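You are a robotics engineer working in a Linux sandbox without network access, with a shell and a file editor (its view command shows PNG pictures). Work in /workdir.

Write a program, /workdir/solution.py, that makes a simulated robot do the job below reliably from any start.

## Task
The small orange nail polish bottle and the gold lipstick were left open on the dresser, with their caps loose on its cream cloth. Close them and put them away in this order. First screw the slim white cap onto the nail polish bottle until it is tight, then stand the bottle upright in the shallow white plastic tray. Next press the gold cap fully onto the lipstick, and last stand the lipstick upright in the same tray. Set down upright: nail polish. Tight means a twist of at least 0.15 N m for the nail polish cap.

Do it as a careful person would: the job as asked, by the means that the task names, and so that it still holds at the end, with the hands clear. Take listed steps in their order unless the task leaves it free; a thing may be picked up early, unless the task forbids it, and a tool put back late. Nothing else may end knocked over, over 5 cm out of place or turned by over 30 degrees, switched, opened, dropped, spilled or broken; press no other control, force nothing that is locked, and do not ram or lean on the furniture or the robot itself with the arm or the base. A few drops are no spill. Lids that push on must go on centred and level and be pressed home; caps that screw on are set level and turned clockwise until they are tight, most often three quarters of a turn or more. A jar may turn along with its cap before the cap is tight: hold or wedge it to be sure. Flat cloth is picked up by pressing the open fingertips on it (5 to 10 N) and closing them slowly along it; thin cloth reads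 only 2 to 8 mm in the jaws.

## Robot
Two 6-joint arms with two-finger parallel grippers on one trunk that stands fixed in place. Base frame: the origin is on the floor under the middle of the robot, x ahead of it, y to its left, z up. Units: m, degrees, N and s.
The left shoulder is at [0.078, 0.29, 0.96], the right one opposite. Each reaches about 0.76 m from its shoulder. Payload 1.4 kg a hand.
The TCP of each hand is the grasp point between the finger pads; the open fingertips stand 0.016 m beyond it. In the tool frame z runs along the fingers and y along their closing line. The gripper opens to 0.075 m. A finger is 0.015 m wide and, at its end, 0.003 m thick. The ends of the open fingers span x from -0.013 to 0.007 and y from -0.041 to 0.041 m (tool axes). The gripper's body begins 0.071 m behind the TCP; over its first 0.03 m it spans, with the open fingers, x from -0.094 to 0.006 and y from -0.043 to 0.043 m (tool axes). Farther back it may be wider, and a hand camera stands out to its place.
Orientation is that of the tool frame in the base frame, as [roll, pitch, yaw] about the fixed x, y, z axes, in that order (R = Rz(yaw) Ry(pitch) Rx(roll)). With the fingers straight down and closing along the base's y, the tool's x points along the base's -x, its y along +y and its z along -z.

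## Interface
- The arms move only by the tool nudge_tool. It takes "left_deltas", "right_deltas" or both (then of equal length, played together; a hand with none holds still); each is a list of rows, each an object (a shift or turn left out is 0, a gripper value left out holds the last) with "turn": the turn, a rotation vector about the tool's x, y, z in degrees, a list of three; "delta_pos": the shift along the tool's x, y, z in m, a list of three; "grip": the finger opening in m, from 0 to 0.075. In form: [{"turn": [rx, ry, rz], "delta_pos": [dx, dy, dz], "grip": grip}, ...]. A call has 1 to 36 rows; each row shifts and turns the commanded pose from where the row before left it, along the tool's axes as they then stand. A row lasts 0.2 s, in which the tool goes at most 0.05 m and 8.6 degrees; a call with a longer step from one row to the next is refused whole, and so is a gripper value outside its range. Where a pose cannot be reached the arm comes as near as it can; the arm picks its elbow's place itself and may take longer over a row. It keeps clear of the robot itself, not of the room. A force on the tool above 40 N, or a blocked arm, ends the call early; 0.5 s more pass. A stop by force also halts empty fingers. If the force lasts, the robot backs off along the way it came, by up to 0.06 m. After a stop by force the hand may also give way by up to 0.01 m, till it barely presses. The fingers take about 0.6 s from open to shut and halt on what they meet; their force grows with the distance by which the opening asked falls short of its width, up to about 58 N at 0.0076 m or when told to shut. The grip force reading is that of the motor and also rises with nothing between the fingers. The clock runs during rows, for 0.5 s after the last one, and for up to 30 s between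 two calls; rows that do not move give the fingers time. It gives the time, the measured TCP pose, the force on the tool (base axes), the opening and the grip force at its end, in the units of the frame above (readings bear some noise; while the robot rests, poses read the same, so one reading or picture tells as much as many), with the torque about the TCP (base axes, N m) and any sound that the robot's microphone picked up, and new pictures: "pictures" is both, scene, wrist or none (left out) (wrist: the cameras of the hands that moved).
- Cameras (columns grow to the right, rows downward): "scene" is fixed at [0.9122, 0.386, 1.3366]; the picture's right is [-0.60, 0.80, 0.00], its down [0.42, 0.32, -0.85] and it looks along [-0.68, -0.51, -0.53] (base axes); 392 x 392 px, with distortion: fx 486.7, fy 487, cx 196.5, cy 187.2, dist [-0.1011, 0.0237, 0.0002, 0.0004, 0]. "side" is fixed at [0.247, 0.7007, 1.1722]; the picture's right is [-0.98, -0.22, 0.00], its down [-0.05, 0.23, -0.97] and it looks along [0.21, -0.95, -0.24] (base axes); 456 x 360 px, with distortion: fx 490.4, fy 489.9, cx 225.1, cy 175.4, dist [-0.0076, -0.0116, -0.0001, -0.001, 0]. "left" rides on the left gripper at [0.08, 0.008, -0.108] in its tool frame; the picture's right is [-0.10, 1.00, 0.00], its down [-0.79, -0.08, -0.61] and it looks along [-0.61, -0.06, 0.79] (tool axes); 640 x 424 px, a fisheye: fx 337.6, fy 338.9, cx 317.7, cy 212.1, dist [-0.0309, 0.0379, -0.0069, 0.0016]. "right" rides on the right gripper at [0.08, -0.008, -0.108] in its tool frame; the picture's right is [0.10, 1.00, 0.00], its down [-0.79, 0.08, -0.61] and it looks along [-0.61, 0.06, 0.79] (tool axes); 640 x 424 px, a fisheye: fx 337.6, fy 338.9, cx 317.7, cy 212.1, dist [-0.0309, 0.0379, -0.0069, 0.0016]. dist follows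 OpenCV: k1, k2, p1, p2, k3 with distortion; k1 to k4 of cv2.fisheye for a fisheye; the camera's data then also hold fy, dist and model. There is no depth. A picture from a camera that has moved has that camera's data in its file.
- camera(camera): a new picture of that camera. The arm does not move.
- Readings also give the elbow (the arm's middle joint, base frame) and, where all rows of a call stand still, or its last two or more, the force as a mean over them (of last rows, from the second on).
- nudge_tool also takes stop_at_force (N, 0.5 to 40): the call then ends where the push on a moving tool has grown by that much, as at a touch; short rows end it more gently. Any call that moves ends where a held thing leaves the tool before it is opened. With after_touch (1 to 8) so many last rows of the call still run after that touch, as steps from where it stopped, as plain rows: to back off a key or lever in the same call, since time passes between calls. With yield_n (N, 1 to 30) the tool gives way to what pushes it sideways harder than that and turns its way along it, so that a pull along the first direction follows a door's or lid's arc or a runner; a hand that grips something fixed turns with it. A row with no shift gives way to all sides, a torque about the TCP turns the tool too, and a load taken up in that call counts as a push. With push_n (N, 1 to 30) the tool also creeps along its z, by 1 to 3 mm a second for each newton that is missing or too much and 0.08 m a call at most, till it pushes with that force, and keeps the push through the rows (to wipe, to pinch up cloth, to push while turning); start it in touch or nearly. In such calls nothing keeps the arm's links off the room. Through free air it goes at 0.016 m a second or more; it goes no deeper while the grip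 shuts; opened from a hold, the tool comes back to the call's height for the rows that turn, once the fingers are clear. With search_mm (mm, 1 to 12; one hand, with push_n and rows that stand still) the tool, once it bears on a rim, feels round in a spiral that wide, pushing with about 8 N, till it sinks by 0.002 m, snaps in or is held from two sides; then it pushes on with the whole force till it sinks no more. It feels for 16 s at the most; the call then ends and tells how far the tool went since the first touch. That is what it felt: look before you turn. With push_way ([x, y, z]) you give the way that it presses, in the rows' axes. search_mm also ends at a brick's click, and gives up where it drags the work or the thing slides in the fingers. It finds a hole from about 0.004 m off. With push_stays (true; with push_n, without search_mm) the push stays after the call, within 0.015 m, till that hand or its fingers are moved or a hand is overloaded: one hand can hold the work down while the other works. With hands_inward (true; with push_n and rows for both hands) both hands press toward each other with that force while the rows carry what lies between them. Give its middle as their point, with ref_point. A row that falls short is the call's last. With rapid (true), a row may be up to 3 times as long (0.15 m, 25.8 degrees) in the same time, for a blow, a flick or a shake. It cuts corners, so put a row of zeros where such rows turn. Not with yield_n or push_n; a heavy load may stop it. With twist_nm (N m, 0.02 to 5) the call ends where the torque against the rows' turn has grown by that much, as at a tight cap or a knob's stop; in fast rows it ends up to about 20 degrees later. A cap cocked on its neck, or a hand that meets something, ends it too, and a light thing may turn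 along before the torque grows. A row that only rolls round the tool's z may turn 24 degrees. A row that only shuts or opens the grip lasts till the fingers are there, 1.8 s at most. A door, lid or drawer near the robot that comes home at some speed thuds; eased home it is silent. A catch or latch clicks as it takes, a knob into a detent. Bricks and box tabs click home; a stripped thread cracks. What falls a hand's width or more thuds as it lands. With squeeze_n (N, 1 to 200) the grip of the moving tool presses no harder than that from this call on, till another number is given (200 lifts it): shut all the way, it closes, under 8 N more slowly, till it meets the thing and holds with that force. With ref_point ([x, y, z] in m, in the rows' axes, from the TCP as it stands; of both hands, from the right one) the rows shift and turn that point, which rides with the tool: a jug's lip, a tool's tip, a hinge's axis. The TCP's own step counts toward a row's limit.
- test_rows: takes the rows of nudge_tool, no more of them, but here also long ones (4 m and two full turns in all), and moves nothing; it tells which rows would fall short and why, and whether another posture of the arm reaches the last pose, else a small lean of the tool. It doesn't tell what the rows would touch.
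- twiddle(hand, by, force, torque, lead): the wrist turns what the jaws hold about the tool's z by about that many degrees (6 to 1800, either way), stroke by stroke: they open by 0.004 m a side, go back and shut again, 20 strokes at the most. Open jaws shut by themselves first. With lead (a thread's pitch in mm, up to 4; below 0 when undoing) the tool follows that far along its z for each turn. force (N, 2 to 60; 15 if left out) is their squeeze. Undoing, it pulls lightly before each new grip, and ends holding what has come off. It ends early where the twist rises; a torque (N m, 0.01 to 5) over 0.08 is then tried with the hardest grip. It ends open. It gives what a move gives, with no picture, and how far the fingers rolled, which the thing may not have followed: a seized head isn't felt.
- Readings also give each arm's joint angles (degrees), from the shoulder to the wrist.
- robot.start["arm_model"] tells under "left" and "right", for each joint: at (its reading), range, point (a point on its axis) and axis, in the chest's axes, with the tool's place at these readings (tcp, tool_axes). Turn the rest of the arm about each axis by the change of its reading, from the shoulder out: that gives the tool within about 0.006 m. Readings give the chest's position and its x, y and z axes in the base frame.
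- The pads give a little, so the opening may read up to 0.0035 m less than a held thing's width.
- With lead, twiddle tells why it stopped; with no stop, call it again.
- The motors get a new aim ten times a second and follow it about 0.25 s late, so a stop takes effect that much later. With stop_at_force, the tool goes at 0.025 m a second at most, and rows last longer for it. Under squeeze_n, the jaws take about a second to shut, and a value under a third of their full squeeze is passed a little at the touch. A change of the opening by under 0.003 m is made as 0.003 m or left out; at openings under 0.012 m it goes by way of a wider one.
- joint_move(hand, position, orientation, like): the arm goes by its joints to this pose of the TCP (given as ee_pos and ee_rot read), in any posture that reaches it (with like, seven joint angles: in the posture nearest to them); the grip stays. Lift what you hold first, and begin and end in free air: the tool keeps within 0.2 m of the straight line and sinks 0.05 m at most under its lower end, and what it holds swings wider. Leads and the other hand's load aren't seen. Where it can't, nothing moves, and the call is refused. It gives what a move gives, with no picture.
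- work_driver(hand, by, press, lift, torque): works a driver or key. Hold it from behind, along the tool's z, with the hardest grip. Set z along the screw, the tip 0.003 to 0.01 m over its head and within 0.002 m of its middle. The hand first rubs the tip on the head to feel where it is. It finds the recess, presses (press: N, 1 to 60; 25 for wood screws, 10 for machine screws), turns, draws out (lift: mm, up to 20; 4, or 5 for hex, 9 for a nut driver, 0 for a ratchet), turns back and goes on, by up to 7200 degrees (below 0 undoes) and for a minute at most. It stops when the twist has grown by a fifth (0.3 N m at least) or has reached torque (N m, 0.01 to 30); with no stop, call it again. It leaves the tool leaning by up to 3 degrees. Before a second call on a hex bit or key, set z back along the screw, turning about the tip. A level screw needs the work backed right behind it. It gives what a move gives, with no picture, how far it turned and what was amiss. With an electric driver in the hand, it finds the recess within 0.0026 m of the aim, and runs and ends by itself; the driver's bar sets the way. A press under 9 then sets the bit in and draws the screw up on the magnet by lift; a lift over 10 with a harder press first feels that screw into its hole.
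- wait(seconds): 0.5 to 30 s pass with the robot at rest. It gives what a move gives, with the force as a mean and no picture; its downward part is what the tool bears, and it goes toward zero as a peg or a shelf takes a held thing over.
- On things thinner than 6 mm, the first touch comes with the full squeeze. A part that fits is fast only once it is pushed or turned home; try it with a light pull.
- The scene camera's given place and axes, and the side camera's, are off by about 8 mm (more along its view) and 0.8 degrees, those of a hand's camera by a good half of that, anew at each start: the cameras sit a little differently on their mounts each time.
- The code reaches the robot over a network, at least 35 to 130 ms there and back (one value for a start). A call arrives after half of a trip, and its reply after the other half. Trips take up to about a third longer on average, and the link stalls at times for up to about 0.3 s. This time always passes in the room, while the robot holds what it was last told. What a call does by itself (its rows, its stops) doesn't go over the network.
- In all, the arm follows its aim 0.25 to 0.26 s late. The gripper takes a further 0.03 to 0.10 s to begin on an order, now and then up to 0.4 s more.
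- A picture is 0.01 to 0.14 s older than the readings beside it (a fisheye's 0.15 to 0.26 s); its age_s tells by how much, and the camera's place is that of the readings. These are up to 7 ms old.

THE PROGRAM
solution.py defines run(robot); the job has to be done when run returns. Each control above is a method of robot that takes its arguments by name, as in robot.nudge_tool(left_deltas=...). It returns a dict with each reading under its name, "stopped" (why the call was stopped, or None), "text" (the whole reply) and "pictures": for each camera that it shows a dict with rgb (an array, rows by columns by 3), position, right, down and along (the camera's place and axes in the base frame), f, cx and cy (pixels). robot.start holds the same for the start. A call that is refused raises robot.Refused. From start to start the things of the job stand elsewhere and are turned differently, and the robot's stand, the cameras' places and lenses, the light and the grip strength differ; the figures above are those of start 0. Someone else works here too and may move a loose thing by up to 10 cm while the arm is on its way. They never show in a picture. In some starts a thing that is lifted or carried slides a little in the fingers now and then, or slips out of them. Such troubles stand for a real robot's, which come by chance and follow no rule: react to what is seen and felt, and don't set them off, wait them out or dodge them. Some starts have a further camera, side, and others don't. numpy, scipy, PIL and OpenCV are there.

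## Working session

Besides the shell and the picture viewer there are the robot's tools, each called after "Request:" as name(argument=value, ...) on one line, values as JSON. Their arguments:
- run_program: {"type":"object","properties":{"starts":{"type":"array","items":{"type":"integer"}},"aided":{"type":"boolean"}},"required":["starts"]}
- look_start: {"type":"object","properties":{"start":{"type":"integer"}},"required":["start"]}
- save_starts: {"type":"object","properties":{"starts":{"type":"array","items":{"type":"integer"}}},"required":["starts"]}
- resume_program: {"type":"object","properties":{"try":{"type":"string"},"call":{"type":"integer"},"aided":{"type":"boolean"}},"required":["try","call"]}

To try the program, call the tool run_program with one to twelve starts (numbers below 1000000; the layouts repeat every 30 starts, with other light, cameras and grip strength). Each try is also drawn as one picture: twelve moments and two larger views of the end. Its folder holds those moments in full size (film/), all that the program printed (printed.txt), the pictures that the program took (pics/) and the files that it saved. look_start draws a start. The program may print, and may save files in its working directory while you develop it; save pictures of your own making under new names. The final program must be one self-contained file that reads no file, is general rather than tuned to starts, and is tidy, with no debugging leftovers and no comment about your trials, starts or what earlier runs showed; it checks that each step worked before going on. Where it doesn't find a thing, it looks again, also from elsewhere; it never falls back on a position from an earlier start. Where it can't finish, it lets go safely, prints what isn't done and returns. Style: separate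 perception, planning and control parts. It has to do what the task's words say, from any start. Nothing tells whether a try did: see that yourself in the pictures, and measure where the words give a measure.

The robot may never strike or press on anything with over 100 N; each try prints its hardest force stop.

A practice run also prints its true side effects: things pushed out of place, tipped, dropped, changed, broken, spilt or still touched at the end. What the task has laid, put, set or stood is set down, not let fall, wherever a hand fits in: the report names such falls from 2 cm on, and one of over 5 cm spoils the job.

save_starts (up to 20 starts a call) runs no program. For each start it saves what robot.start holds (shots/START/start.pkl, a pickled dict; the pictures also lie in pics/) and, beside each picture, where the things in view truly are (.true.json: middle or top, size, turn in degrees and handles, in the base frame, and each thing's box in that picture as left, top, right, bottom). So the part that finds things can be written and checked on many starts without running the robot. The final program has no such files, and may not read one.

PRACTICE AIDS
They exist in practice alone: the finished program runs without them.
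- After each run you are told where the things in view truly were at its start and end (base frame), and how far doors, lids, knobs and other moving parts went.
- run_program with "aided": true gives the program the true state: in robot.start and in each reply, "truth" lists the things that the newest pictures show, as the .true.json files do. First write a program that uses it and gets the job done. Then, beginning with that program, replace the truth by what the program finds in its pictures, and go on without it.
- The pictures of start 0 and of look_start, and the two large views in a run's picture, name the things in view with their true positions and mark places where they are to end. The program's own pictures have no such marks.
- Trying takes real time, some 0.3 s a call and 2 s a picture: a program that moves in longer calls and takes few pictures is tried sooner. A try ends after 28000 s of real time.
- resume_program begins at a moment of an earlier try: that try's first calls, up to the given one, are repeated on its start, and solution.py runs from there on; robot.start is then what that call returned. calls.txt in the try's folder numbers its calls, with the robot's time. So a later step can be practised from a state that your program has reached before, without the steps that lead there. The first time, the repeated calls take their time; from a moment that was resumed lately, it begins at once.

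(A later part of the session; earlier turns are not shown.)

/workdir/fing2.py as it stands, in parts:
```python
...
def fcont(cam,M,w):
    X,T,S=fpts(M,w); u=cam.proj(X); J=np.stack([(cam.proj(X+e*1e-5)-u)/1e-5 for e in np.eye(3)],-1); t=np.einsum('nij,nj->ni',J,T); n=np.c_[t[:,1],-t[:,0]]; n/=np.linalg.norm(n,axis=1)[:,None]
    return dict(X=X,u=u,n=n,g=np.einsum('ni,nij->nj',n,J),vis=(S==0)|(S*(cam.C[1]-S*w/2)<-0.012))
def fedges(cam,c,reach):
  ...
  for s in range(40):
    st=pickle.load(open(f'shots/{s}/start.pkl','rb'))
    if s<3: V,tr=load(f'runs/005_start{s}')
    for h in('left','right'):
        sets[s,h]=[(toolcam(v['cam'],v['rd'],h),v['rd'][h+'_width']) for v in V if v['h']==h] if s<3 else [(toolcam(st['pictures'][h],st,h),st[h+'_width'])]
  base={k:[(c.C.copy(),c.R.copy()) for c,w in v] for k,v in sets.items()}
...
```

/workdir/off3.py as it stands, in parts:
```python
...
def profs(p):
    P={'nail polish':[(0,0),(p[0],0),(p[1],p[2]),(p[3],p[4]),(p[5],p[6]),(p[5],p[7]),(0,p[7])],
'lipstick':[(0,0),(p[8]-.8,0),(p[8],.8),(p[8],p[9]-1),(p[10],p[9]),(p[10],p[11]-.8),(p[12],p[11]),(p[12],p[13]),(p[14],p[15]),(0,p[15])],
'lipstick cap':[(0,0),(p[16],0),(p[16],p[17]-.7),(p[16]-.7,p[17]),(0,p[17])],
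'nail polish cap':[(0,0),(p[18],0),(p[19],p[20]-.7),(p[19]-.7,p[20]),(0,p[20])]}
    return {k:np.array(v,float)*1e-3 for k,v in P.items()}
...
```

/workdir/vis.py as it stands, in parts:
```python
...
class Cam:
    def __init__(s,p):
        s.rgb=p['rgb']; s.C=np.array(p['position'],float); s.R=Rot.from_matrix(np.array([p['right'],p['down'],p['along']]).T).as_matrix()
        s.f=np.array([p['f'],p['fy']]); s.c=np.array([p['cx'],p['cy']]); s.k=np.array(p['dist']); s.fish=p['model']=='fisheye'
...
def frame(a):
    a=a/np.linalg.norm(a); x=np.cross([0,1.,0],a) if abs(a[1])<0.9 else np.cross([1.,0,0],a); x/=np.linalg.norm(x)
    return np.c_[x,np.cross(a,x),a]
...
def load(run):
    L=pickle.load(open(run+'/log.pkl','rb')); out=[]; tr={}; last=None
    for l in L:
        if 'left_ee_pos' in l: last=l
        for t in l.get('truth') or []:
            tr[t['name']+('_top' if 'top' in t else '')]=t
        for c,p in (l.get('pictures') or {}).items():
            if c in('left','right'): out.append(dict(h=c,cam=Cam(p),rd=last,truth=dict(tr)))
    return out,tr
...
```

View /workdir/pics/a.png

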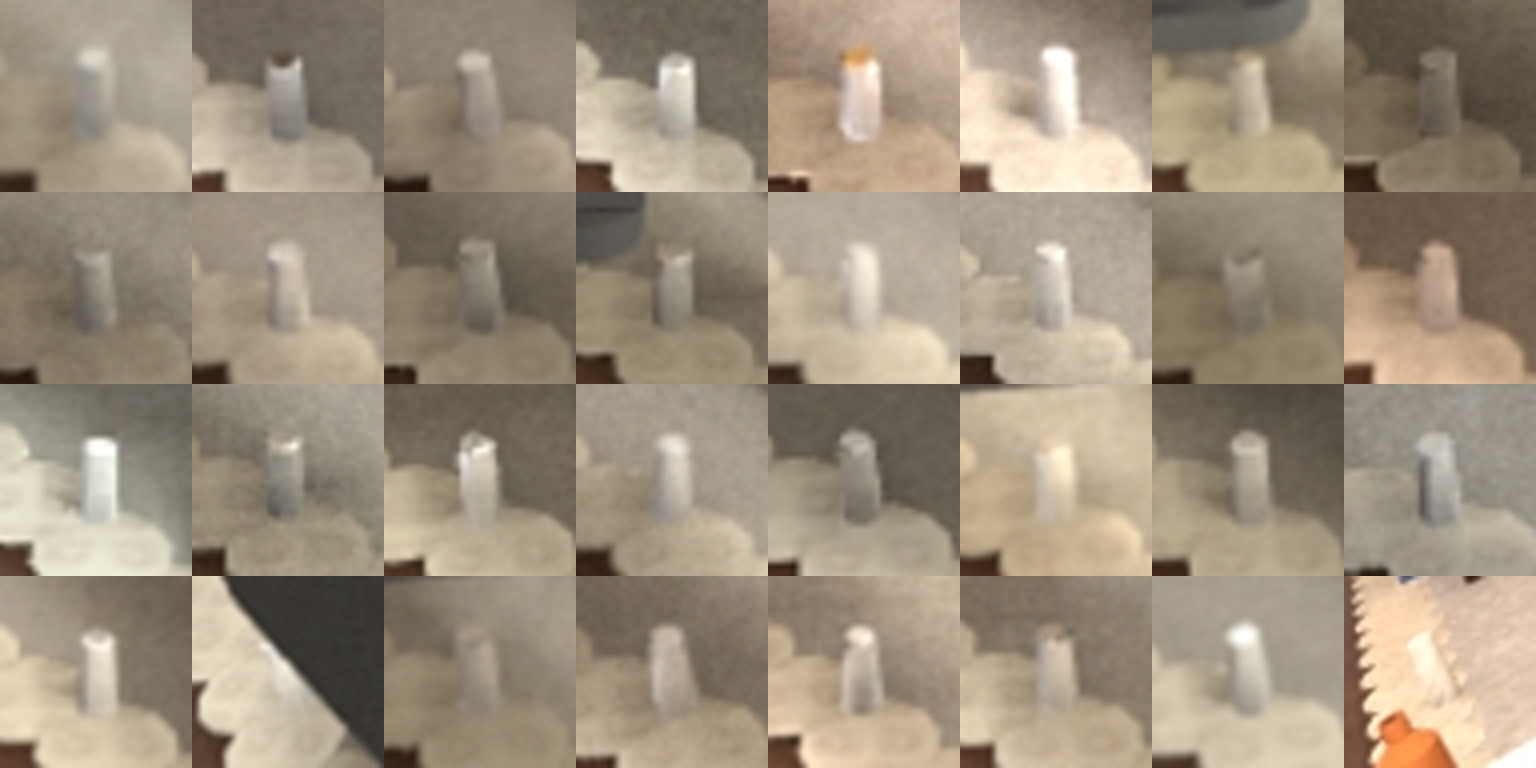

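```bash
mkdir -p /workdir/src; cd /workdir/src; cat > 0_geometry.py <<'E'
"""Close the nail polish and the lipstick, and stand both in the tray.

Lengths are in metres and angles in radians, unless a name or a comment says
otherwise. A pose is a 4 x 4 matrix in the robot's base frame.
"""
import cv2
import numpy as np
from scipy.spatial.transform import Rotation

MM = 1e-3
DEG = np.pi / 180
UP = np.array([0.0, 0.0, 1.0])
LEFT, RIGHT = "left", "right"
BOTTLE, WHITE_CAP = "nail polish bottle", "white cap"
LIPSTICK, GOLD_CAP = "lipstick", "gold cap"
TABLE = "dresser top"


class Trouble(Exception):
    """A step did not work out; the message says what."""


# =============================================================================
# Geometry
# =============================================================================

def unit(v):
    return v / (np.linalg.norm(v, axis=-1, keepdims=True) + 1e-12)


def rotation(vector):
    angle = np.sqrt(np.dot(vector, vector)) + 1e-15
    x, y, z = np.asarray(vector) / angle
    k = np.array([[0, -z, y], [z, 0, -x], [-y, x, 0]])
    return np.eye(3) + np.sin(angle) * k + (1 - np.cos(angle)) * k @ k


def rotation_vector(matrix):
    return Rotation.from_matrix(matrix).as_rotvec()


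def pose(position=(0, 0, 0), axes=None):
    out = np.eye(4)
    out[:3, 3] = position
    if axes is not None:
        out[:3, :3] = axes
    return out


def offset(six):
    """The pose of a shift and a rotation vector."""
    return pose(six[:3], rotation(six[3:]))


def inverse(p):
    return pose(-p[:3, :3].T @ p[:3, 3], p[:3, :3].T)


def place(p, points):
    return np.asarray(points) @ p[:3, :3].T + p[:3, 3]


def shifted(p, shift):
    return pose(p[:3, 3] + shift, p[:3, :3])


def turned(p, vector, pivot):
    """The pose after a turn by a rotation vector about a point."""
    turn = rotation(vector)
    return pose(pivot + turn @ (p[:3, 3] - pivot), turn @ p[:3, :3])


def turn_between(a, b):
    """The rotation vector that takes direction a to direction b."""
    normal = np.cross(a, b)
    return unit(normal) * np.arctan2(np.linalg.norm(normal), np.dot(a, b))


def difference(a, b):
    """Shift and rotation vector (base axes) that take pose a to pose b."""
    return np.r_[b[:3, 3] - a[:3, 3], rotation_vector(b[:3, :3] @ a[:3, :3].T)]


def line(a, b, step, angle_step):
    """Poses on the straight way from a (left out) to b."""
    gap = difference(a, b)
    count = int(max(np.linalg.norm(gap[:3]) / step, np.linalg.norm(gap[3:]) / angle_step)) + 1
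    return [pose(a[:3, 3] + gap[:3] * t, rotation(gap[3:] * t) @ a[:3, :3])
            for t in np.arange(1, count + 1) / count]


def heading(azimuth):
    return np.array([np.cos(azimuth), np.sin(azimuth), 0.0])


def azimuth_of(v):
    return np.arctan2(v[1], v[0])


def hand_axes(azimuth, pitch):
    """Tool axes with the fingers raised from straight down by pitch, toward azimuth."""
    return rotation(UP * azimuth) @ rotation([0, -pitch, 0]) @ np.diag([-1.0, 1.0, -1.0])


def axes_along(direction):
    """Axes whose z is the given direction."""
    return rotation(turn_between(UP, unit(direction)))


class Arm:
    """Kinematics of one arm, from the model that the robot reports."""

    JOINTS = [0, 1, 3, 4, 5, 6]

    def __init__(self, start, side):
        model = start["arm_model"][side]
        chest = pose(start["chest position"], np.array(start["chest axes"]).T)
        self.home = np.array(model["at"])[self.JOINTS] * DEG
        self.limits = np.array(model["range"])[self.JOINTS] * DEG
        self.points = place(chest, np.array(model["point"])[self.JOINTS])
        self.axes = unit(np.array(model["axis"])[self.JOINTS] @ chest[:3, :3].T)
        tool_axes = Rotation.from_matrix(np.array(model["tool_axes"]).T).as_matrix()
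        self.tool = chest @ pose(model["tcp"], tool_axes)
        self.base = self.points[0]

    def chain(self, q):
        """The tool's pose, and each joint's point and axis."""
        turn, shift, points, axes = np.eye(3), np.zeros(3), [], []
        for point, axis, angle in zip(self.points, self.axes, q - self.home):
            points.append(turn @ point + shift)
            axes.append(turn @ axis)
            step = rotation(axes[-1] * angle)
            turn, shift = step @ turn, step @ (shift - points[-1]) + points[-1]
        return pose(shift, turn) @ self.tool, np.array(points), np.array(axes)

    def forward(self, q):
        return self.chain(q)[0]

    def jacobian(self, q):
        tool, points, axes = self.chain(q)
        return np.r_[np.cross(axes, tool[:3, 3] - points).T, axes.T]

    def solve(self, goal, q, margin=0.0):
        """Joint angles for a tool pose, and by how much they miss it."""
        weight = np.array([1, 1, 1, 0.2, 0.2, 0.2])
        for _ in range(40):
            error = difference(self.forward(q), goal) * weight
            if np.linalg.norm(error) < 0.01 * MM:
                break
            jac = self.jacobian(q) * weight[:, None]
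            step = jac.T @ np.linalg.solve(jac @ jac.T + 3e-5 * np.eye(6), error)
            step *= min(1, 20 * DEG / np.abs(step).max())
            q = np.clip(q + step, self.limits[:, 0] + margin, self.limits[:, 1] - margin)
        return q, np.linalg.norm(error)


E
cat > 1_images.py <<'E'
# =============================================================================
# Perception: shapes, pictures and outlines
# =============================================================================

class Solid:
    """A thing that is round about its z axis; profile rows are (radius, height) in mm."""

    def __init__(self, paint, profile):
        self.paint = paint
        self.profile = np.array([(0, 0)] + profile + [(0, profile[-1][1])]) * MM
        self.radius, self.height = self.profile.max(axis=0)

    def radius_at(self, z):
        heights = self.profile[:, 1] + 1e-9 * np.arange(len(self.profile))
        return np.interp(z, heights, self.profile[:, 0], 0, 0)

    def hides(self, points, eye, beyond=0.0):
        """Which points are behind or in the solid (own frame), seen from eye."""
        rays = unit(points - eye)
        nearest = rays @ (UP * self.height / 2 - eye)
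        depths = nearest[:, None] + np.arange(-36, 37) * MM
        probes = eye + rays[:, None] * depths[..., None]
        inside = np.hypot(probes[..., 0], probes[..., 1]) < self.radius_at(probes[..., 2])
        return (inside & (depths < np.linalg.norm(points - eye, axis=1)[:, None] + beyond)).any(axis=1)

    def outline(self, eye, step):
        """Points of the silhouette seen from eye and their outward normals (own frame)."""
        distance, rows = np.hypot(eye[0], eye[1]), []
        sides = np.diff(self.profile, axis=0)
        normals = unit(sides[:, ::-1] * [1, -1])
        for i, (corner, side, normal) in enumerate(zip(self.profile, sides, normals)):
            graze = (corner[0] * normal[0] - normal[1] * (eye[2] - corner[1])) / (distance * normal[0] + 1e-12)
            if abs(graze) < 1:
                count = int(np.linalg.norm(side) / step + 0.5)
                rows += [(*(corner + side * (k + 0.5) / count), sign * np.arccos(graze), *unit(side), 0, *normal)
                         for k in range(count) for sign in (1, -1)]
            if i and sides[i - 1, 0] * side[1] > sides[i - 1, 1] * side[0]:
                angles = np.arange(-np.pi, np.pi, step / corner[0])
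                to_eye = np.c_[distance * np.cos(angles), np.full(len(angles), eye[2])] - corner
                rim = (to_eye @ normal > 0) != (to_eye @ normals[i - 1] > 0)
                rows += [(*corner, angle, 0, 0, 1, *(normal + normals[i - 1])) for angle in angles[rim]]
        r, z, angle, run_r, run_z, run_round, out_r, out_z = np.array(rows).T[..., None]
        angle = angle + azimuth_of(eye)
        radial = np.c_[np.cos(angle), np.sin(angle), 0 * angle]
        points = r * radial + z * UP
        normal = unit(np.cross(run_r * radial + run_z * UP + run_round * np.cross(UP, radial), eye - points))
        normal *= np.sign((normal * (out_r * radial + out_z * UP)).sum(axis=1, keepdims=True))
        free = ~self.hides(points + 0.3 * MM * normal, eye, beyond=1.0)
        return points[free], normal[free]


SOLIDS = {
    BOTTLE: Solid("orange", [(13.3, 0), (14.7, 2.7), (13.6, 29.9), (5.7, 36.3), (5.7, 43.5)]),
    LIPSTICK: Solid("gold", [(8.2, 0), (8.9, 0.8), (8.9, 24.8), (7.4, 25.8), (7.4, 48.6), (5.9, 49.4),
                             (5.9, 57.7), (2.2, 65.8)]),
    GOLD_CAP: Solid("gold", [(9.6, 0), (9.6, 44.8), (8.9, 45.5)]),
    WHITE_CAP: Solid("white", [(8.1, 0), (6.0, 32.6), (5.3, 33.3)]),
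}

# A finger's edge in the tool frame, y outward from its pad: down the pad's far side, then up its back.
FINGER_EDGE = np.array([(-40.1, 0, -35), (-21.5, 0, -6), (-13.2, 0, 6), (-3.6, 0, 15.7), (7.5, 0, 15.3),
                        (7.5, 2.5, 13.6), (7.3, 7.3, -12), (7.7, 22.2, -49)]) * MM


def sample(image, pixels):
    """The image's values at an array of (column, row) places."""
    flat = pixels.reshape(-1, 2).astype(np.float32)
    padded = np.resize(flat, (len(flat) // 1024 + 1, 1024, 2))
    values = cv2.remap(image, padded, None, cv2.INTER_LINEAR, borderMode=cv2.BORDER_CONSTANT)
    return values.reshape((-1,) + image.shape[2:])[:len(flat)].reshape(pixels.shape[:-1] + image.shape[2:])


def ramp(x, low, high):
    return np.clip((x - low) / (high - low), 0, 1)


class View:
    """A picture of a hand's fisheye camera."""

    def __init__(self, picture, tint=None):
        self.rgb = cv2.GaussianBlur(picture["rgb"].astype(np.float32), (0, 0), 0.5)
        axes = np.array([picture["right"], picture["down"], picture["along"]]).T
        self.read_pose = pose(picture["position"], Rotation.from_matrix(axes).as_matrix())
        self.pose = self.read_pose
        self.focal = np.array([picture["f"], picture["fy"]])
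        self.centre = np.array([picture["cx"], picture["cy"]])
        self.distortion = np.r_[np.array(picture["dist"])[::-1], 1]
        self.fingers = np.zeros(self.rgb.shape[:2], np.float32)
        self.tint = self.cloth_tint() if tint is None else tint
        self.paints = self.paint_maps()

    @property
    def eye(self):
        return self.pose[:3, 3]

    def project(self, points):
        local = (points - self.eye) @ self.pose[:3, :3]
        aside = np.hypot(local[..., 0], local[..., 1]) + 1e-12
        angle = np.minimum(np.arctan2(aside, local[..., 2]), 1.6)
        scale = angle * np.polyval(self.distortion, angle ** 2) / aside
        return local[..., :2] * scale[..., None] * self.focal + self.centre

    def shows(self, pixels, margin=4):
        """Which pixels lie in the picture and beside the fingers."""
        size = np.array(self.rgb.shape[1::-1])
        return ((pixels > margin) & (pixels < size - 1 - margin)).all(axis=-1) & (sample(self.fingers, pixels) < 0.5)

    def cloth_tint(self):
        """The colour of the bright, pale part of the picture, which is mostly cloth."""
        pixels = self.rgb[::3, ::3].reshape(-1, 3)
        pixels = pixels[(pixels.min(axis=1) > 0.6 * pixels.max(axis=1)) & (pixels.max(axis=1) < 250)]
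        bright = pixels[pixels.sum(axis=1) > np.percentile(pixels.sum(axis=1), 70)]
        return np.median(bright / bright[:, :1], axis=0)

    def paint_maps(self):
        """For each paint, how well each pixel matches it, from 0 to 1."""
        balanced = cv2.GaussianBlur(self.rgb, (0, 0), 0.7) / (255 * self.tint).astype(np.float32)
        hue, saturation, value = cv2.split(cv2.cvtColor(balanced, cv2.COLOR_RGB2HSV))
        hue = (hue + 120) % 360 - 120
        value = value / np.percentile(value, 92)
        vivid = ramp(saturation, 0.2, 0.45) * ramp(value, 0.15, 0.35)
        smooth = cv2.GaussianBlur(balanced, (0, 0), 1.0)
        blueness = np.log((smooth[..., 2] + 0.02) / (smooth[..., 0] + 0.02))
        pale = ramp(value, 0.35, 0.55) * ramp(saturation, 0.34, 0.24)
        return {"orange": vivid * ramp(np.abs(hue - 21), 13, 7),
                "gold": vivid * ramp(np.abs(hue - 44), 16, 10),
                "pink": vivid * ramp(np.abs(hue + 14), 24, 14),
                "white": pale * ramp(blueness, -0.02, 0.09)}


class Outline:
    """Points of an edge in space with their pixels and the pixel directions across it."""

    def __init__(self, view, points, normals):
        self.view, self.points, self.pixels = view, points, view.project(points)
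        slopes = np.stack([view.project(points + 1e-5 * e) - self.pixels for e in np.eye(3)], axis=-1) / 1e-5
        along = np.einsum("nij,nj->ni", slopes, np.cross(normals, points - view.eye))
        self.across = unit(along[:, ::-1] * [1, -1])
        self.across *= np.sign(np.einsum("ni,nij,nj->n", self.across, slopes, normals))[:, None]
        self.gain = np.einsum("ni,nij->nj", self.across, slopes)

    def rows(self):
        """How far each point moves across the edge (pixels) under a twist about the base's origin."""
        return np.c_[self.gain, np.cross(self.points, self.gain)]

    def beside(self, image, distance, shifts=np.zeros(2)):
        return sample(image, self.pixels + distance * self.across + shifts[..., None, :])

    def edges(self, reach, shading, faint):
        """Distance across to the strongest near edge, and how clear it is (0 to 1).

        shading is the weight of a step in brightness beside one in colour; a
        step of the size faint counts half.
        """
        steps = np.arange(-reach - 2, reach + 2.01, 0.25)
        probes = self.pixels[:, None] + steps[:, None] * self.across[:, None]
        along = (self.across[:, ::-1] * [1, -1])[:, None]
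        colours = sum(sample(self.view.rgb, probes + k * along) for k in (-1, 0, 1)) / 3
        change, colour = colours[:, 8:] - colours[:, :-8], unit(colours[:, 8:] + colours[:, :-8])
        size = np.sqrt(np.maximum((change ** 2).sum(-1) - (1 - shading ** 2) * (change * colour).sum(-1) ** 2, 0))
        steps, before, here, after = steps[5:-5], size[:, :-2], size[:, 1:-1], size[:, 2:]
        peaks = (here >= after) & (here > before) & (np.abs(steps) <= reach)
        merit = peaks * here * np.exp(-(steps / reach) ** 2)
        best = np.arange(len(merit)), merit.argmax(axis=1)
        bend = before[best] - 2 * here[best] + after[best] - 1e-6
        distance = steps[best[1]] + 0.25 * np.clip(0.5 * (before[best] - after[best]) / bend, -1, 1)
        return distance, peaks[best] * here[best] ** 2 / (here[best] ** 2 + faint ** 2)


def paint_image(view, name):
    paint = view.paints[SOLIDS[name].paint]
    return np.maximum(paint, view.paints["pink"]) if name == LIPSTICK else paint


def solid_outline(view, name, where, others=(), step=1.2 * MM):
    """The outline of a thing at a pose, less what the other (name, pose) pairs and the fingers hide."""
    points, normals = SOLIDS[name].outline(place(inverse(where), view.eye), step)
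    points, normals = place(where, points), normals @ where[:3, :3].T
    free = view.shows(view.project(points))
    for other, there in others:
        back = inverse(there)
        free &= ~SOLIDS[other].hides(place(back, points + 0.3 * MM * normals), place(back, view.eye))
    return Outline(view, points[free], normals[free]), free.mean()


def outline_match(outline, name, shifts):
    """How well the picture shows a thing's outline at each of the pixel shifts, up to about 1."""
    view, paint = outline.view, paint_image(outline.view, name)
    inside, outside = outline.beside(paint, -2, shifts), outline.beside(paint, 2, shifts)
    step = outline.beside(view.rgb, -1.5, shifts), outline.beside(view.rgb, 1.5, shifts)
    contrast = np.linalg.norm(step[0] - step[1], axis=-1) / (step[0].sum(axis=-1) + step[1].sum(axis=-1) + 60)
    return (0.6 * (inside - outside) + 0.4 * inside * ramp(contrast, 0.005, 0.05)).mean(axis=-1)


def best_shift(outline, name, reach):
    """The pixel shift within reach at which a thing's outline fits best, and how well."""
    shift = np.zeros(2)
    for span, step in ((reach, 2 if reach > 8 else 1), (1.5, 0.5)):
        ticks = np.arange(-span, span + 0.01, step)
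        shifts = shift + np.stack(np.meshgrid(ticks, ticks), axis=-1).reshape(-1, 2)
        match = outline_match(outline, name, shifts)
        best = np.argmax(match - 0.05 * (shifts ** 2).sum(axis=1) / reach ** 2)
        shift = shifts[best]
    return shift, match[best]


def finger_outline(view, tool, opening):
    points, runs = [], []
    for sign in (1, -1):
        edge = place(tool, (FINGER_EDGE + [0, opening / 2, 0]) * [1, sign, 1])
        pad_in_view = sign * place(inverse(tool), view.eye)[1] < opening / 2 - 12 * MM
        for a, b in list(zip(edge, edge[1:]))[0 if pad_in_view else 4:]:
            count = int(np.linalg.norm(b - a) / (1.5 * MM))
            points += [a + (b - a) * (k + 0.5) / count for k in range(count)]
            runs += [b - a] * count
    return Outline(view, np.array(points), unit(np.cross(runs, np.array(points) - view.eye)))


def finger_mask(view, tool, opening):
    mask = np.zeros(view.rgb.shape[:2], np.float32)
    root = np.array([(7.7, 22, -64), (7.7, 0, -64), (-60, 0, -64)]) * MM
    for sign in (1, -1):
        corners = place(tool, (np.r_[FINGER_EDGE, root] + [0, opening / 2 + 0.7 * MM, 0]) * [1, sign, 1])
        cv2.fillPoly(mask, [np.round(view.project(corners)).astype(np.int32)], 1)
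    return mask


def finger_shift(view, tool, opening):
    """The shift of the camera (tool axes) at which the fingers' edges fit the picture best."""
    outline = finger_outline(view, tool, opening)
    ticks = np.arange(-15, 16) * MM
    shifts = np.stack(np.meshgrid(ticks, ticks, ticks[::2]), axis=-1).reshape(-1, 3) @ view.pose[:3, :3].T
    image = cv2.GaussianBlur(np.log(view.rgb + 25), (0, 0), 1.3)
    pixels, across = view.project(outline.points[::3] - shifts[:, None]), 2 * outline.across[::3]
    contrast = np.linalg.norm(sample(image, pixels + across) - sample(image, pixels - across), axis=-1)
    return shifts[np.minimum(contrast, 0.4).mean(axis=1).argmax()] @ tool[:3, :3]


def search(view, name, middles, axes):
    """The best places for a thing among the given middles and axis directions: (match, pose) pairs."""
    solid, paint = SOLIDS[name], paint_image(view, name)
    pixels = view.project(middles)
    middles = middles[(sample(paint, pixels) > 0.35) & view.shows(pixels)][:, None]
    rays = unit(middles - view.eye)
    levels = np.linspace(0.1, 0.92, 7) * solid.height
    radii = solid.radius_at(levels)[:, None]
    found = []
    for axis in axes:
        aside = unit(np.cross(rays, axis))
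        spine = middles + (levels[:, None] - solid.height / 2) * axis
        ends = np.array([[-1.0], [1.0]])
        onward = unit(np.cross(aside, rays))
        away = unit(np.cross(axis, aside)) * np.sign(-rays @ axis)[..., None]
        rims = middles + ends * (solid.height / 2 * axis + solid.profile[[1, -2], :1] * away)
        score = 0.3 * sample(paint, view.project(spine)).mean(axis=1)
        for edge, outward, weight in ((spine + radii * aside, aside, 0.2), (spine - radii * aside, -aside, 0.2),
                                      (rims, ends * onward, 0.3)):
            inside, outside = (sample(paint, view.project(edge + gap * outward)) for gap in (-2.5 * MM, 2.5 * MM))
            score += weight * (inside - outside).mean(axis=1)
        found += [(score[i], middles[i, 0], axis) for i in np.argsort(-score)[:60]]
    found.sort(key=lambda entry: -entry[0])
    places, seen = [], []
    for _, middle, axis in found:
        if len(places) < 8 and all(np.linalg.norm(middle - m) > 12 * MM or axis @ a < 0.9 for m, a in seen):
            seen.append((middle, axis))
            where = pose(middle - axis * solid.height / 2, axes_along(axis))
            outline, share = solid_outline(view, name, where, step=2 * MM)
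            if share > 0.6:
                places.append((best_shift(outline, name, 2)[1], where))
    return sorted(places, key=lambda entry: -entry[0])


E
cat > 2_tracker.py <<'E'
# =============================================================================
# Perception: where the hands and the things truly are
# =============================================================================

def spread(*millimetres_and_degrees):
    return np.array(millimetres_and_degrees) * ([MM] * 3 + [DEG] * 3)


class Tracker:
    """An iterated Kalman filter over the arms' errors and the things' poses.

    Each arm has offsets of its joints, an offset of its camera's mount and
    some play that changes as it moves. Each thing has a pose on a carrier:
    the dresser top, a hand or another thing. The measurements are edges of
    the things and of the fingers in the hands' pictures.
    """

    JOINT_OFFSETS = np.array([0.4, 2, 2, 2.5, 2, 2.5]) * DEG
    MOUNT = spread(4, 4, 4, 0.3, 0.3, 0.3)
    PLAY = spread(1.5, 1.5, 1.5, 0.25, 0.25, 0.25)
    STANDING = spread(20, 20, 0.2, 0.1, 0.1, 0.1)
    EDGE_NOISE = 1.2
    SEEN = {"orange": 0.3, "gold": 0.3, "white": 0.2}

    def __init__(self, start, arms):
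        self.arms, self.blocks, sigmas = arms, {}, []
        for key, sigma in ([((side, "joints"), self.JOINT_OFFSETS) for side in arms]
                           + [((side, "mount"), self.MOUNT) for side in arms]
                           + [((side, "play"), self.PLAY) for side in arms]
                           + [(TABLE, [0.05])] + [(name, self.STANDING) for name in SOLIDS]):
            self.blocks[key] = slice(len(sigmas), len(sigmas) + len(sigma))
            sigmas += list(sigma)
        self.state, self.covariance = np.zeros(len(sigmas)), np.diag(np.square(sigmas))
        self.state[self.blocks[TABLE]] = 0.8
        self.things, self.joints, self.openings, self.tints, self.mounts = {}, {}, {}, {}, {}
        self.read(start)
        for side in arms:
            self.mounts[side] = inverse(read_pose(start, side)) @ View(start["pictures"][side]).read_pose

    def read(self, reply):
        """Take over the arms' readings; the play changes as the arms move."""
        for side, arm in self.arms.items():
            rough = np.array(reply[side + "_joint angles"])[Arm.JOINTS] * DEG
            q = arm.solve(read_pose(reply, side), rough)[0]
            travel = np.abs(q - self.joints.get(side, q)).max()
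            keep = np.exp(-travel / (40 * DEG) - 0.02 * (travel > 0.1 * DEG))
            block = self.blocks[side, "play"]
            self.state[block] *= keep
            self.covariance[block] *= keep
            self.covariance[:, block] *= keep
            self.loosen((side, "play"), self.PLAY * np.sqrt(1 - keep ** 2))
            self.joints[side], self.openings[side] = q, reply[side + "_width"]

    def loosen(self, key, sigma):
        block = self.blocks[key]
        self.covariance[block, block] += np.diag(np.square(sigma))

    def put(self, name, carrier, where, sigma):
        """Note that a thing is at about this pose and rides on that carrier."""
        block = self.blocks[name]
        self.things[name] = carrier, inverse(self.poses()[carrier]) @ where
        self.state[block] = self.covariance[block] = self.covariance[:, block] = 0
        self.loosen(name, sigma)

    def forget(self, name):
        for rider in [n for n, (carrier, _) in self.things.items() if carrier == name]:
            self.forget(rider)
        self.things.pop(name, None)

    def poses(self, state=None):
        """The true poses of the dresser top, the tools, their cameras and the known things."""
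        state = self.state if state is None else state
        out = {TABLE: pose(UP * state[self.blocks[TABLE]])}
        for side, arm in self.arms.items():
            joints, mount, play = (state[self.blocks[side, part]] for part in ("joints", "mount", "play"))
            out[side] = arm.forward(self.joints[side] + joints) @ offset(play)
            out[side, "camera"] = out[side] @ self.mounts[side] @ offset(mount)
        for name in sorted(self.things, key=lambda n: self.things[n][0] in SOLIDS):
            carrier, seat = self.things[name]
            out[name] = out[carrier] @ seat @ offset(state[self.blocks[name]])
        return out

    def __getitem__(self, key):
        return self.poses()[key]

    @property
    def table_height(self):
        return self.state[self.blocks[TABLE]][0]

    def joints_for(self, side, goal, near, margin=0.0):
        """The joint readings at which the tool is truly at goal, and by how much they miss it."""
        offsets = self.state[self.blocks[side, "joints"]]
        goal = goal @ inverse(offset(self.state[self.blocks[side, "play"]]))
        arm = self.arms[side]
        q, miss = arm.solve(goal, near + offsets, margin)
        return q - offsets, miss

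    def slopes(self):
        """For each pose, its twist about the base's origin per unit of each state variable."""
        backs = {key: inverse(p) for key, p in self.poses().items()}
        slopes = {key: np.zeros((6, len(self.state))) for key in backs}
        for i, nudge in enumerate(np.eye(len(self.state)) * 1e-6):
            for key, p in self.poses(self.state + nudge).items():
                m = p @ backs[key]
                slopes[key][:, i] = np.r_[m[:3, 3], m[2, 1], m[0, 2], m[1, 0]] / 1e-6
        return slopes

    def view(self, side, picture):
        view = View(picture, self.tints.get(side))
        self.aim(side, view)
        return view

    def aim(self, side, view):
        """Give a view the best known pose of its camera; return all poses."""
        poses = self.poses()
        view.pose = poses[side, "camera"]
        view.fingers = finger_mask(view, poses[side], self.openings[side])
        return poses

    def fit(self, side, view, measure, reaches):
        """Update the filter; measure(poses, reach) lists (key, outline, distances, weights)."""
        prior, slopes = self.state.copy(), self.slopes()
        scale = np.sqrt(np.diag(self.covariance))
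        information = np.linalg.inv(self.covariance / np.outer(scale, scale))
        for reach in reaches:
            total, pull = information.copy(), information @ ((prior - self.state) / scale)
            for key, outline, distances, weights in measure(self.aim(side, view), reach):
                rows = outline.rows() @ (slopes[key] - slopes[side, "camera"]) * scale
                weights = weights / self.EDGE_NOISE ** 2
                total += rows.T @ (rows * weights[:, None])
                pull += rows.T @ (distances * weights)
            self.state += np.linalg.solve(total, pull) * scale
        self.covariance = np.linalg.inv(total) * np.outer(scale, scale)
        self.aim(side, view)

    def fit_fingers(self, side, view, first=False):
        """Learn from the fingers' edges how the camera sits on the hand."""
        def measure(poses, reach):
            outline = finger_outline(view, poses[side], self.openings[side])
            distances, clear = outline.edges(reach, 1.0, 20)
            return [(side, outline, distances, clear / (1 + (4 * distances / reach) ** 2))]

        if first:
            shift = finger_shift(view, self[side], self.openings[side])
            self.state[self.blocks[side, "mount"]][:3] += shift @ self.mounts[side][:3, :3]
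        self.fit(side, view, measure, (4, 3, 2, 2) if first else (2, 2))

    def outline(self, view, name, poses, step=1.2 * MM):
        others = [(other, poses[other]) for other in self.things if other != name]
        return solid_outline(view, name, poses[name], others, step)

    def fit_things(self, side, view, names):
        """Follow the named things in a view; return how well each was seen (None: hidden)."""
        poses, slopes, matches, shifts = self.aim(side, view), self.slopes(), {}, {}
        for name in names:
            outline, share = self.outline(view, name, poses, 2 * MM)
            matches[name] = None
            if share > 0.3:
                rows = outline.rows() @ (slopes[name] - slopes[side, "camera"])
                doubt = np.sqrt(((rows @ self.covariance) * rows).sum(axis=1).max())
                shift, matches[name] = best_shift(outline, name, np.clip(3 * doubt, 5, 30))
                if matches[name] > self.SEEN[SOLIDS[name].paint]:
                    shifts[name] = outline.across @ shift

        def measure(poses, reach):
            for name in shifts:
                if reach is None:
                    outline = self.outline(view, name, poses, 2 * MM)[0]
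                    yield name, outline, shifts[name], np.full(len(shifts[name]), 0.2)
                    continue
                outline = self.outline(view, name, poses)[0]
                if len(outline.points):
                    distances, clear = outline.edges(reach, 0.4, 6)
                    painted = ramp(outline.beside(paint_image(view, name), -3), 0.05, 0.3)
                    yield name, outline, distances, clear * painted / (1 + (4 * distances / reach) ** 2)

        if shifts:
            self.fit(side, view, measure, (None, 4, 3, 2, 2))
        return matches


def read_pose(reply, side):
    axes = Rotation.from_euler("xyz", reply[side + "_ee_rot"], degrees=True).as_matrix()
    return pose(reply[side + "_ee_pos"], axes)


E
cd /workdir; cat > t_det.py <<'E'
import pickle,sys,time,glob
exec(''.join(open(f).read() for f in sorted(glob.glob('src/[012]_*.py'))))
np.set_printoptions(precision=2,suppress=True,linewidth=200)
TN={BOTTLE:'nail polish',WHITE_CAP:'nail polish cap',LIPSTICK:'lipstick',GOLD_CAP:'lipstick cap'}
def grid(x0,x1,y0,y1,zs,st=3*MM):
    return np.stack(np.meshgrid(np.arange(x0,x1,st),np.arange(y0,y1,st),zs),-1).reshape(-1,3)
for s in range(3):
    L=pickle.load(open(f'runs/005_start{s}/log.pkl','rb')); st=pickle.load(open(f'shots/{s}/start.pkl','rb'))
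    tr={t['name']:t for l in L for t in l.get('truth',[])}
    T=Tracker(st,{h:Arm(st,h) for h in(LEFT,RIGHT)}); done=set()
    for k,l in enumerate(L[1:]):
        if 'left_ee_pos' in l: T.read(l); continue
        (h,p),=l['pictures'].items(); t0=time.time(); v=T.view(h,p)
        T.tints.setdefault(h,v.tint)
        T.fit_fingers(h,v,h not in done); done.add(h)
        for n in SOLIDS:
            if n in T.things: continue
            zs=T.table_height+SOLIDS[n].height/2+(np.arange(-24,25,6)*MM if not T.things else np.arange(-3,4,3)*MM)
            f=search(v,n,grid(.3,.8,-.25,.35,zs),[UP])
            print(n,[(round(float(m),2),np.round((w[:3,3]-[*tr[TN[n]]['centre'][:2],.802])*1e3).tolist()) for m,w in f[:5]])
            if f and f[0][0]>0.3: w=f[0][1].copy(); w[2,3]=T.table_height; d=f[0][1][:3,3]-v.eye; w[:3,3]=v.eye+d*(w[2,3]-v.eye[2])/d[2]; T.put(n,TABLE,w,T.STANDING); T.fit_things(h,v,[n])
        m=T.fit_things(h,v,list(T.things)); P=T.poses()
        if k%6==0 or s==0: print(h[0],[None if x is None else round(float(x),2) for x in m.values()],np.concatenate([(P[n][:2,3]-tr[TN[n]]['centre'][:2])*1e3 for n in T.things]),round(T.table_height,4),round(time.time()-t0,1))
    for h in(LEFT,RIGHT): print(T.state[T.blocks[h,'joints']]/DEG,T.mounts[h][:3,:3]@T.state[T.blocks[h,'mount']][:3]*1e3,T.tints[h])
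E
python3 t_det.py
```

```text
nail polish bottle [(0.96, [9.0, -7.0, -8.0]), (0.95, [3.0, 2.0, 4.0]), (0.82, [15.0, -16.0, -20.0]), (0.76, [-6.0, 11.0, 16.0]), (0.34, [300.0, 122.0, 22.0])]
lipstick [(0.94, [6.0, 0.0, -15.0]), (0.91, [0.0, 9.0, -9.0]), (0.74, [99.0, 99.0, -12.0]), (0.56, [84.0, 105.0, -15.0]), (0.53, [75.0, 111.0, -9.0])]
gold cap [(1.0, [12.0, 1.0, -11.0]), (0.99, [3.0, 7.0, -5.0]), (0.66, [-93.0, -89.0, -11.0]), (0.45, [-102.0, -80.0, -5.0])]
white cap [(0.52, [5.0, 3.0, -6.0]), (0.22, [-187.0, -156.0, -9.0]), (0.21, [-157.0, -273.0, -6.0]), (0.17, [-166.0, -282.0, -9.0])]
l [0.97, 0.95, 1.0, 0.53] [ 5.88 -4.38 12.74 -5.21 11.43  2.03  5.71  1.41] 0.7981 1.4
l [0.96, 0.93, 0.99, 0.6] [-0.13 -3.18  3.81 -6.47  5.06 -2.77  1.95 -1.18] 0.7992 0.2
l [0.95, 0.75, 0.96, 0.42] [-0.73 -2.44  2.45 -5.43  3.46 -2.34  1.31 -0.94] 0.7986 0.2
l [0.89, 0.68, 0.87, 0.4] [-1.59 -2.71  0.6  -5.85  1.78 -3.7   0.6  -2.14] 0.7989 0.2
l [0.98, 0.89, 0.93, 0.47] [-2.36 -1.97 -0.35 -4.67  0.46 -2.48 -0.45 -1.25] 0.7982 0.3
l [0.92, 0.9, 0.98, 0.45] [-2.8  -2.26 -1.29 -5.06 -0.31 -3.35 -0.85 -1.99] 0.7979 0.2
l [0.92, 0.96, 1.0, 0.55] [-2.13 -1.77 -0.38 -4.16  0.28 -2.27 -0.55 -1.16] 0.7988 0.2
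l [0.94, 0.92, 1.0, 0.5] [-1.73 -1.57 -0.15 -3.66  0.47 -1.92 -0.32 -0.94] 0.7981 0.3
l [0.91, 0.84, 0.93, 0.53] [-0.86 -1.64  0.53 -3.47  0.93 -1.82  0.38 -1.01] 0.797 0.3
l [None, 0.88, 0.97, 0.54] [-1.   -1.89  0.13 -3.73  0.71 -2.38  0.38 -1.5 ] 0.7968 0.2
l [None, 0.96, 1.0, None] [-0.94 -1.82  0.22 -3.48  0.72 -2.13  0.34 -1.33] 0.7969 0.2
l [None, 0.95, 0.99, None] [ 0.47 -2.05  1.7  -3.58  2.14 -2.18  1.67 -1.46] 0.7966 0.2
l [0.83, 0.95, 1.0, 0.34] [ 0.79 -1.96  2.04 -3.4   2.71 -2.19  1.89 -1.29] 0.7969 0.3
l [0.96, 0.93, None, 0.44] [ 0.82 -1.84  2.06 -3.22  2.73 -2.05  1.93 -1.18] 0.797 0.2
l [0.93, 0.85, 0.87, 0.45] [ 0.53 -1.56  1.73 -2.93  2.43 -1.84  1.72 -1.  ] 0.7973 0.3
l [0.97, 0.9, 0.89, 0.5] [ 0.51 -1.53  1.78 -2.84  2.41 -1.69  1.62 -0.89] 0.7974 0.2
l [0.95, 0.94, 0.99, 0.45] [ 0.64 -1.48  2.01 -2.74  2.62 -1.51  1.67 -0.71] 0.7975 0.2
l [0.96, 0.93, 1.0, 0.55] [ 0.15 -1.15  1.48 -2.44  2.26 -1.36  1.24 -0.46] 0.7975 0.2
r [0.92, 0.95, 1.0, 0.17] [3.01 1.57 5.01 0.87 5.08 2.76 3.46 3.11] 0.7984 0.4
r [0.92, 0.96, 1.0, 0.06] [3.48 1.7  5.45 1.24 5.44 3.14 3.85 3.37] 0.7979 0.2
r [0.92, 0.97, 1.0, 0.32] [4.7  3.04 6.8  2.98 6.64 5.04 4.79 5.08] 0.7975 0.2
r [0.93, 0.99, 0.98, 0.08] [4.88 3.3  6.92 3.43 6.69 5.48 4.9  5.42] 0.7972 0.2
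r [0.99, 0.98, 1.0, 0.2] [5.53 3.93 7.65 4.29 7.33 6.43 5.43 6.24] 0.7971 0.2
r [0.88, 0.97, 1.0, 0.22] [5.9  4.39 8.09 4.91 7.68 7.13 5.7  6.84] 0.7972 0.2
r [1.0, 0.97, 0.99, 0.41] [7.03 5.58 9.45 6.38 8.83 8.84 6.62 8.35] 0.797 0.2
r [0.88, 0.95, 0.98, 0.17] [ 7.66  6.4  10.24  7.34  9.44  9.99  7.1   9.36] 0.7969 0.2
r [0.97, 0.94, 0.99, None] [ 7.83  6.72 10.48  7.68  9.64 10.38  7.24  9.73] 0.7969 0.2
r [0.87, 0.95, None, 0.03] [ 7.86  6.87 10.52  7.87  9.66 10.59  7.25  9.92] 0.7968 0.2
r [0.99, 0.98, 0.99, 0.37] [ 8.58  7.82 11.38  8.98 10.39 11.87  7.84 11.06] 0.796 0.2
r [None, 0.98, 1.0, 0.17] [ 8.81  8.23 11.65  9.46 10.58 12.41  8.   11.54] 0.7958 0.2
[-1.54  0.74 -0.2  -0.03 -0.55 -2.87] [-0.62 -1.56  4.11] [1.   0.94 0.84]
[ 0.7  -0.87  1.25 -4.76 -1.06  0.87] [ 7.03  1.25 -2.72] [1.   0.94 0.83]
nail polish bottle [(0.94, [-6.0, -7.0, 10.0]), (0.87, [0.0, -19.0, -2.0]), (0.79, [-12.0, 5.0, 22.0]), (0.77, [6.0, -28.0, -14.0]), (0.68, [12.0, -34.0, -26.0])]
lipstick [(0.74, [79.0, 101.0, 0.0]), (0.74, [88.0, 95.0, -6.0]), (0.55, [64.0, 110.0, -3.0]), (0.37, [-20.0, 14.0, -6.0])]
gold cap [(1.0, [-6.0, -8.0, -13.0]), (0.99, [-15.0, -2.0, -7.0]), (0.61, [9.0, -17.0, -13.0]), (0.6, [-27.0, 4.0, -7.0])]
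white cap [(0.54, [1.0, -7.0, -11.0]), (0.47, [-11.0, -1.0, -5.0]), (0.36, [187.0, -91.0, -11.0]), (0.35, [178.0, -85.0, -5.0]), (0.3, [199.0, 164.0, -5.0])]
l [0.98, 0.6, 0.96, 0.38] [ -4.01   1.67  85.69 111.82  -3.51   2.1   -4.34   3.09] 0.7977 0.2
l [0.9, 0.57, 0.98, 0.39] [ -6.66   2.94  82.54 113.04  -6.75   3.41  -7.09   4.11] 0.7983 0.3
l [0.9, 0.56, 0.94, 0.33] [ -4.17   3.48  84.69 114.34  -4.62   4.73  -4.99   4.87] 0.7972 0.2
l [None, 0.56, 1.0, None] [ -3.82   3.12  85.13 113.6   -4.21   4.02  -4.6    4.34] 0.7972 0.2
l [0.84, None, 0.82, 0.27] [ -3.49   3.35  85.52 113.62  -3.79   4.    -4.08   4.32] 0.7984 0.2
l [0.95, None, None, 0.55] [ -4.07   4.16  84.9  114.75  -4.4    5.14  -4.83   5.34] 0.798 0.1
[-0.28 -0.11  0.99  0.54  2.17  1.11] [-1.46  0.32  5.39] [1.   0.94 0.87]
[ 0.54 -0.32  0.49 -0.77 -0.01  2.34] [ 1.31 -0.75 -2.05] [1.   0.94 0.86]
nail polish bottle [(0.95, [9.0, 0.0, 10.0]), (0.95, [15.0, -6.0, -2.0]), (0.84, [24.0, -15.0, -14.0]), (0.78, [0.0, 9.0, 22.0]), (0.72, [30.0, -21.0, -26.0])]
lipstick [(0.73, [118.0, 145.0, -7.0]), (0.7, [127.0, 139.0, -13.0]), (0.54, [106.0, 148.0, -13.0]), (0.52, [94.0, 151.0, -7.0]), (0.39, [-11.0, 16.0, -13.0])]
gold cap [(1.0, [0.0, 7.0, -18.0]), (0.98, [-12.0, 10.0, -12.0]), (0.95, [12.0, 4.0, -18.0]), (0.56, [-24.0, 16.0, -12.0])]
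white cap [(0.37, [-7.0, 4.0, -11.0]), (0.31, [5.0, 1.0, -17.0]), (0.3, [179.0, -29.0, -11.0]), (0.26, [-256.0, -302.0, -17.0]), (0.19, [-241.0, -266.0, -14.0])]
l [0.92, 0.58, 0.93, 0.37] [ -4.2    0.69 115.78 143.83  -3.52   5.36  -6.36   4.52] 0.7999 0.2
l [0.89, 0.56, 0.99, 0.31] [-11.85   0.63 108.18 140.37 -11.04   1.89 -12.07   2.33] 0.8023 0.2
l [0.88, 0.54, 0.94, 0.34] [ -7.78   1.74 112.08 141.84  -7.09   3.33  -8.04   3.41] 0.7986 0.2
l [None, 0.58, 1.0, None] [ -8.31   1.47 111.73 140.71  -7.48   2.2   -8.16   2.68] 0.7978 0.2
l [0.95, None, 0.91, 0.36] [ -8.36   1.9  111.77 141.06  -7.46   2.58  -8.12   3.04] 0.799 0.2
l [0.94, 0.75, 1.0, 0.59] [ -9.25   2.49 110.9  141.92  -8.29   3.41  -9.17   3.8 ] 0.7984 0.2
[-1.21  0.25  0.06  2.15 -0.09 -2.3 ] [ 1.41  2.8  -0.11] [1.   0.91 0.81]
[ 1.07 -0.79  1.23 -2.24 -0.2   0.13] [ 8.14 -2.36 -7.62] [1.   0.92 0.8 ]
```

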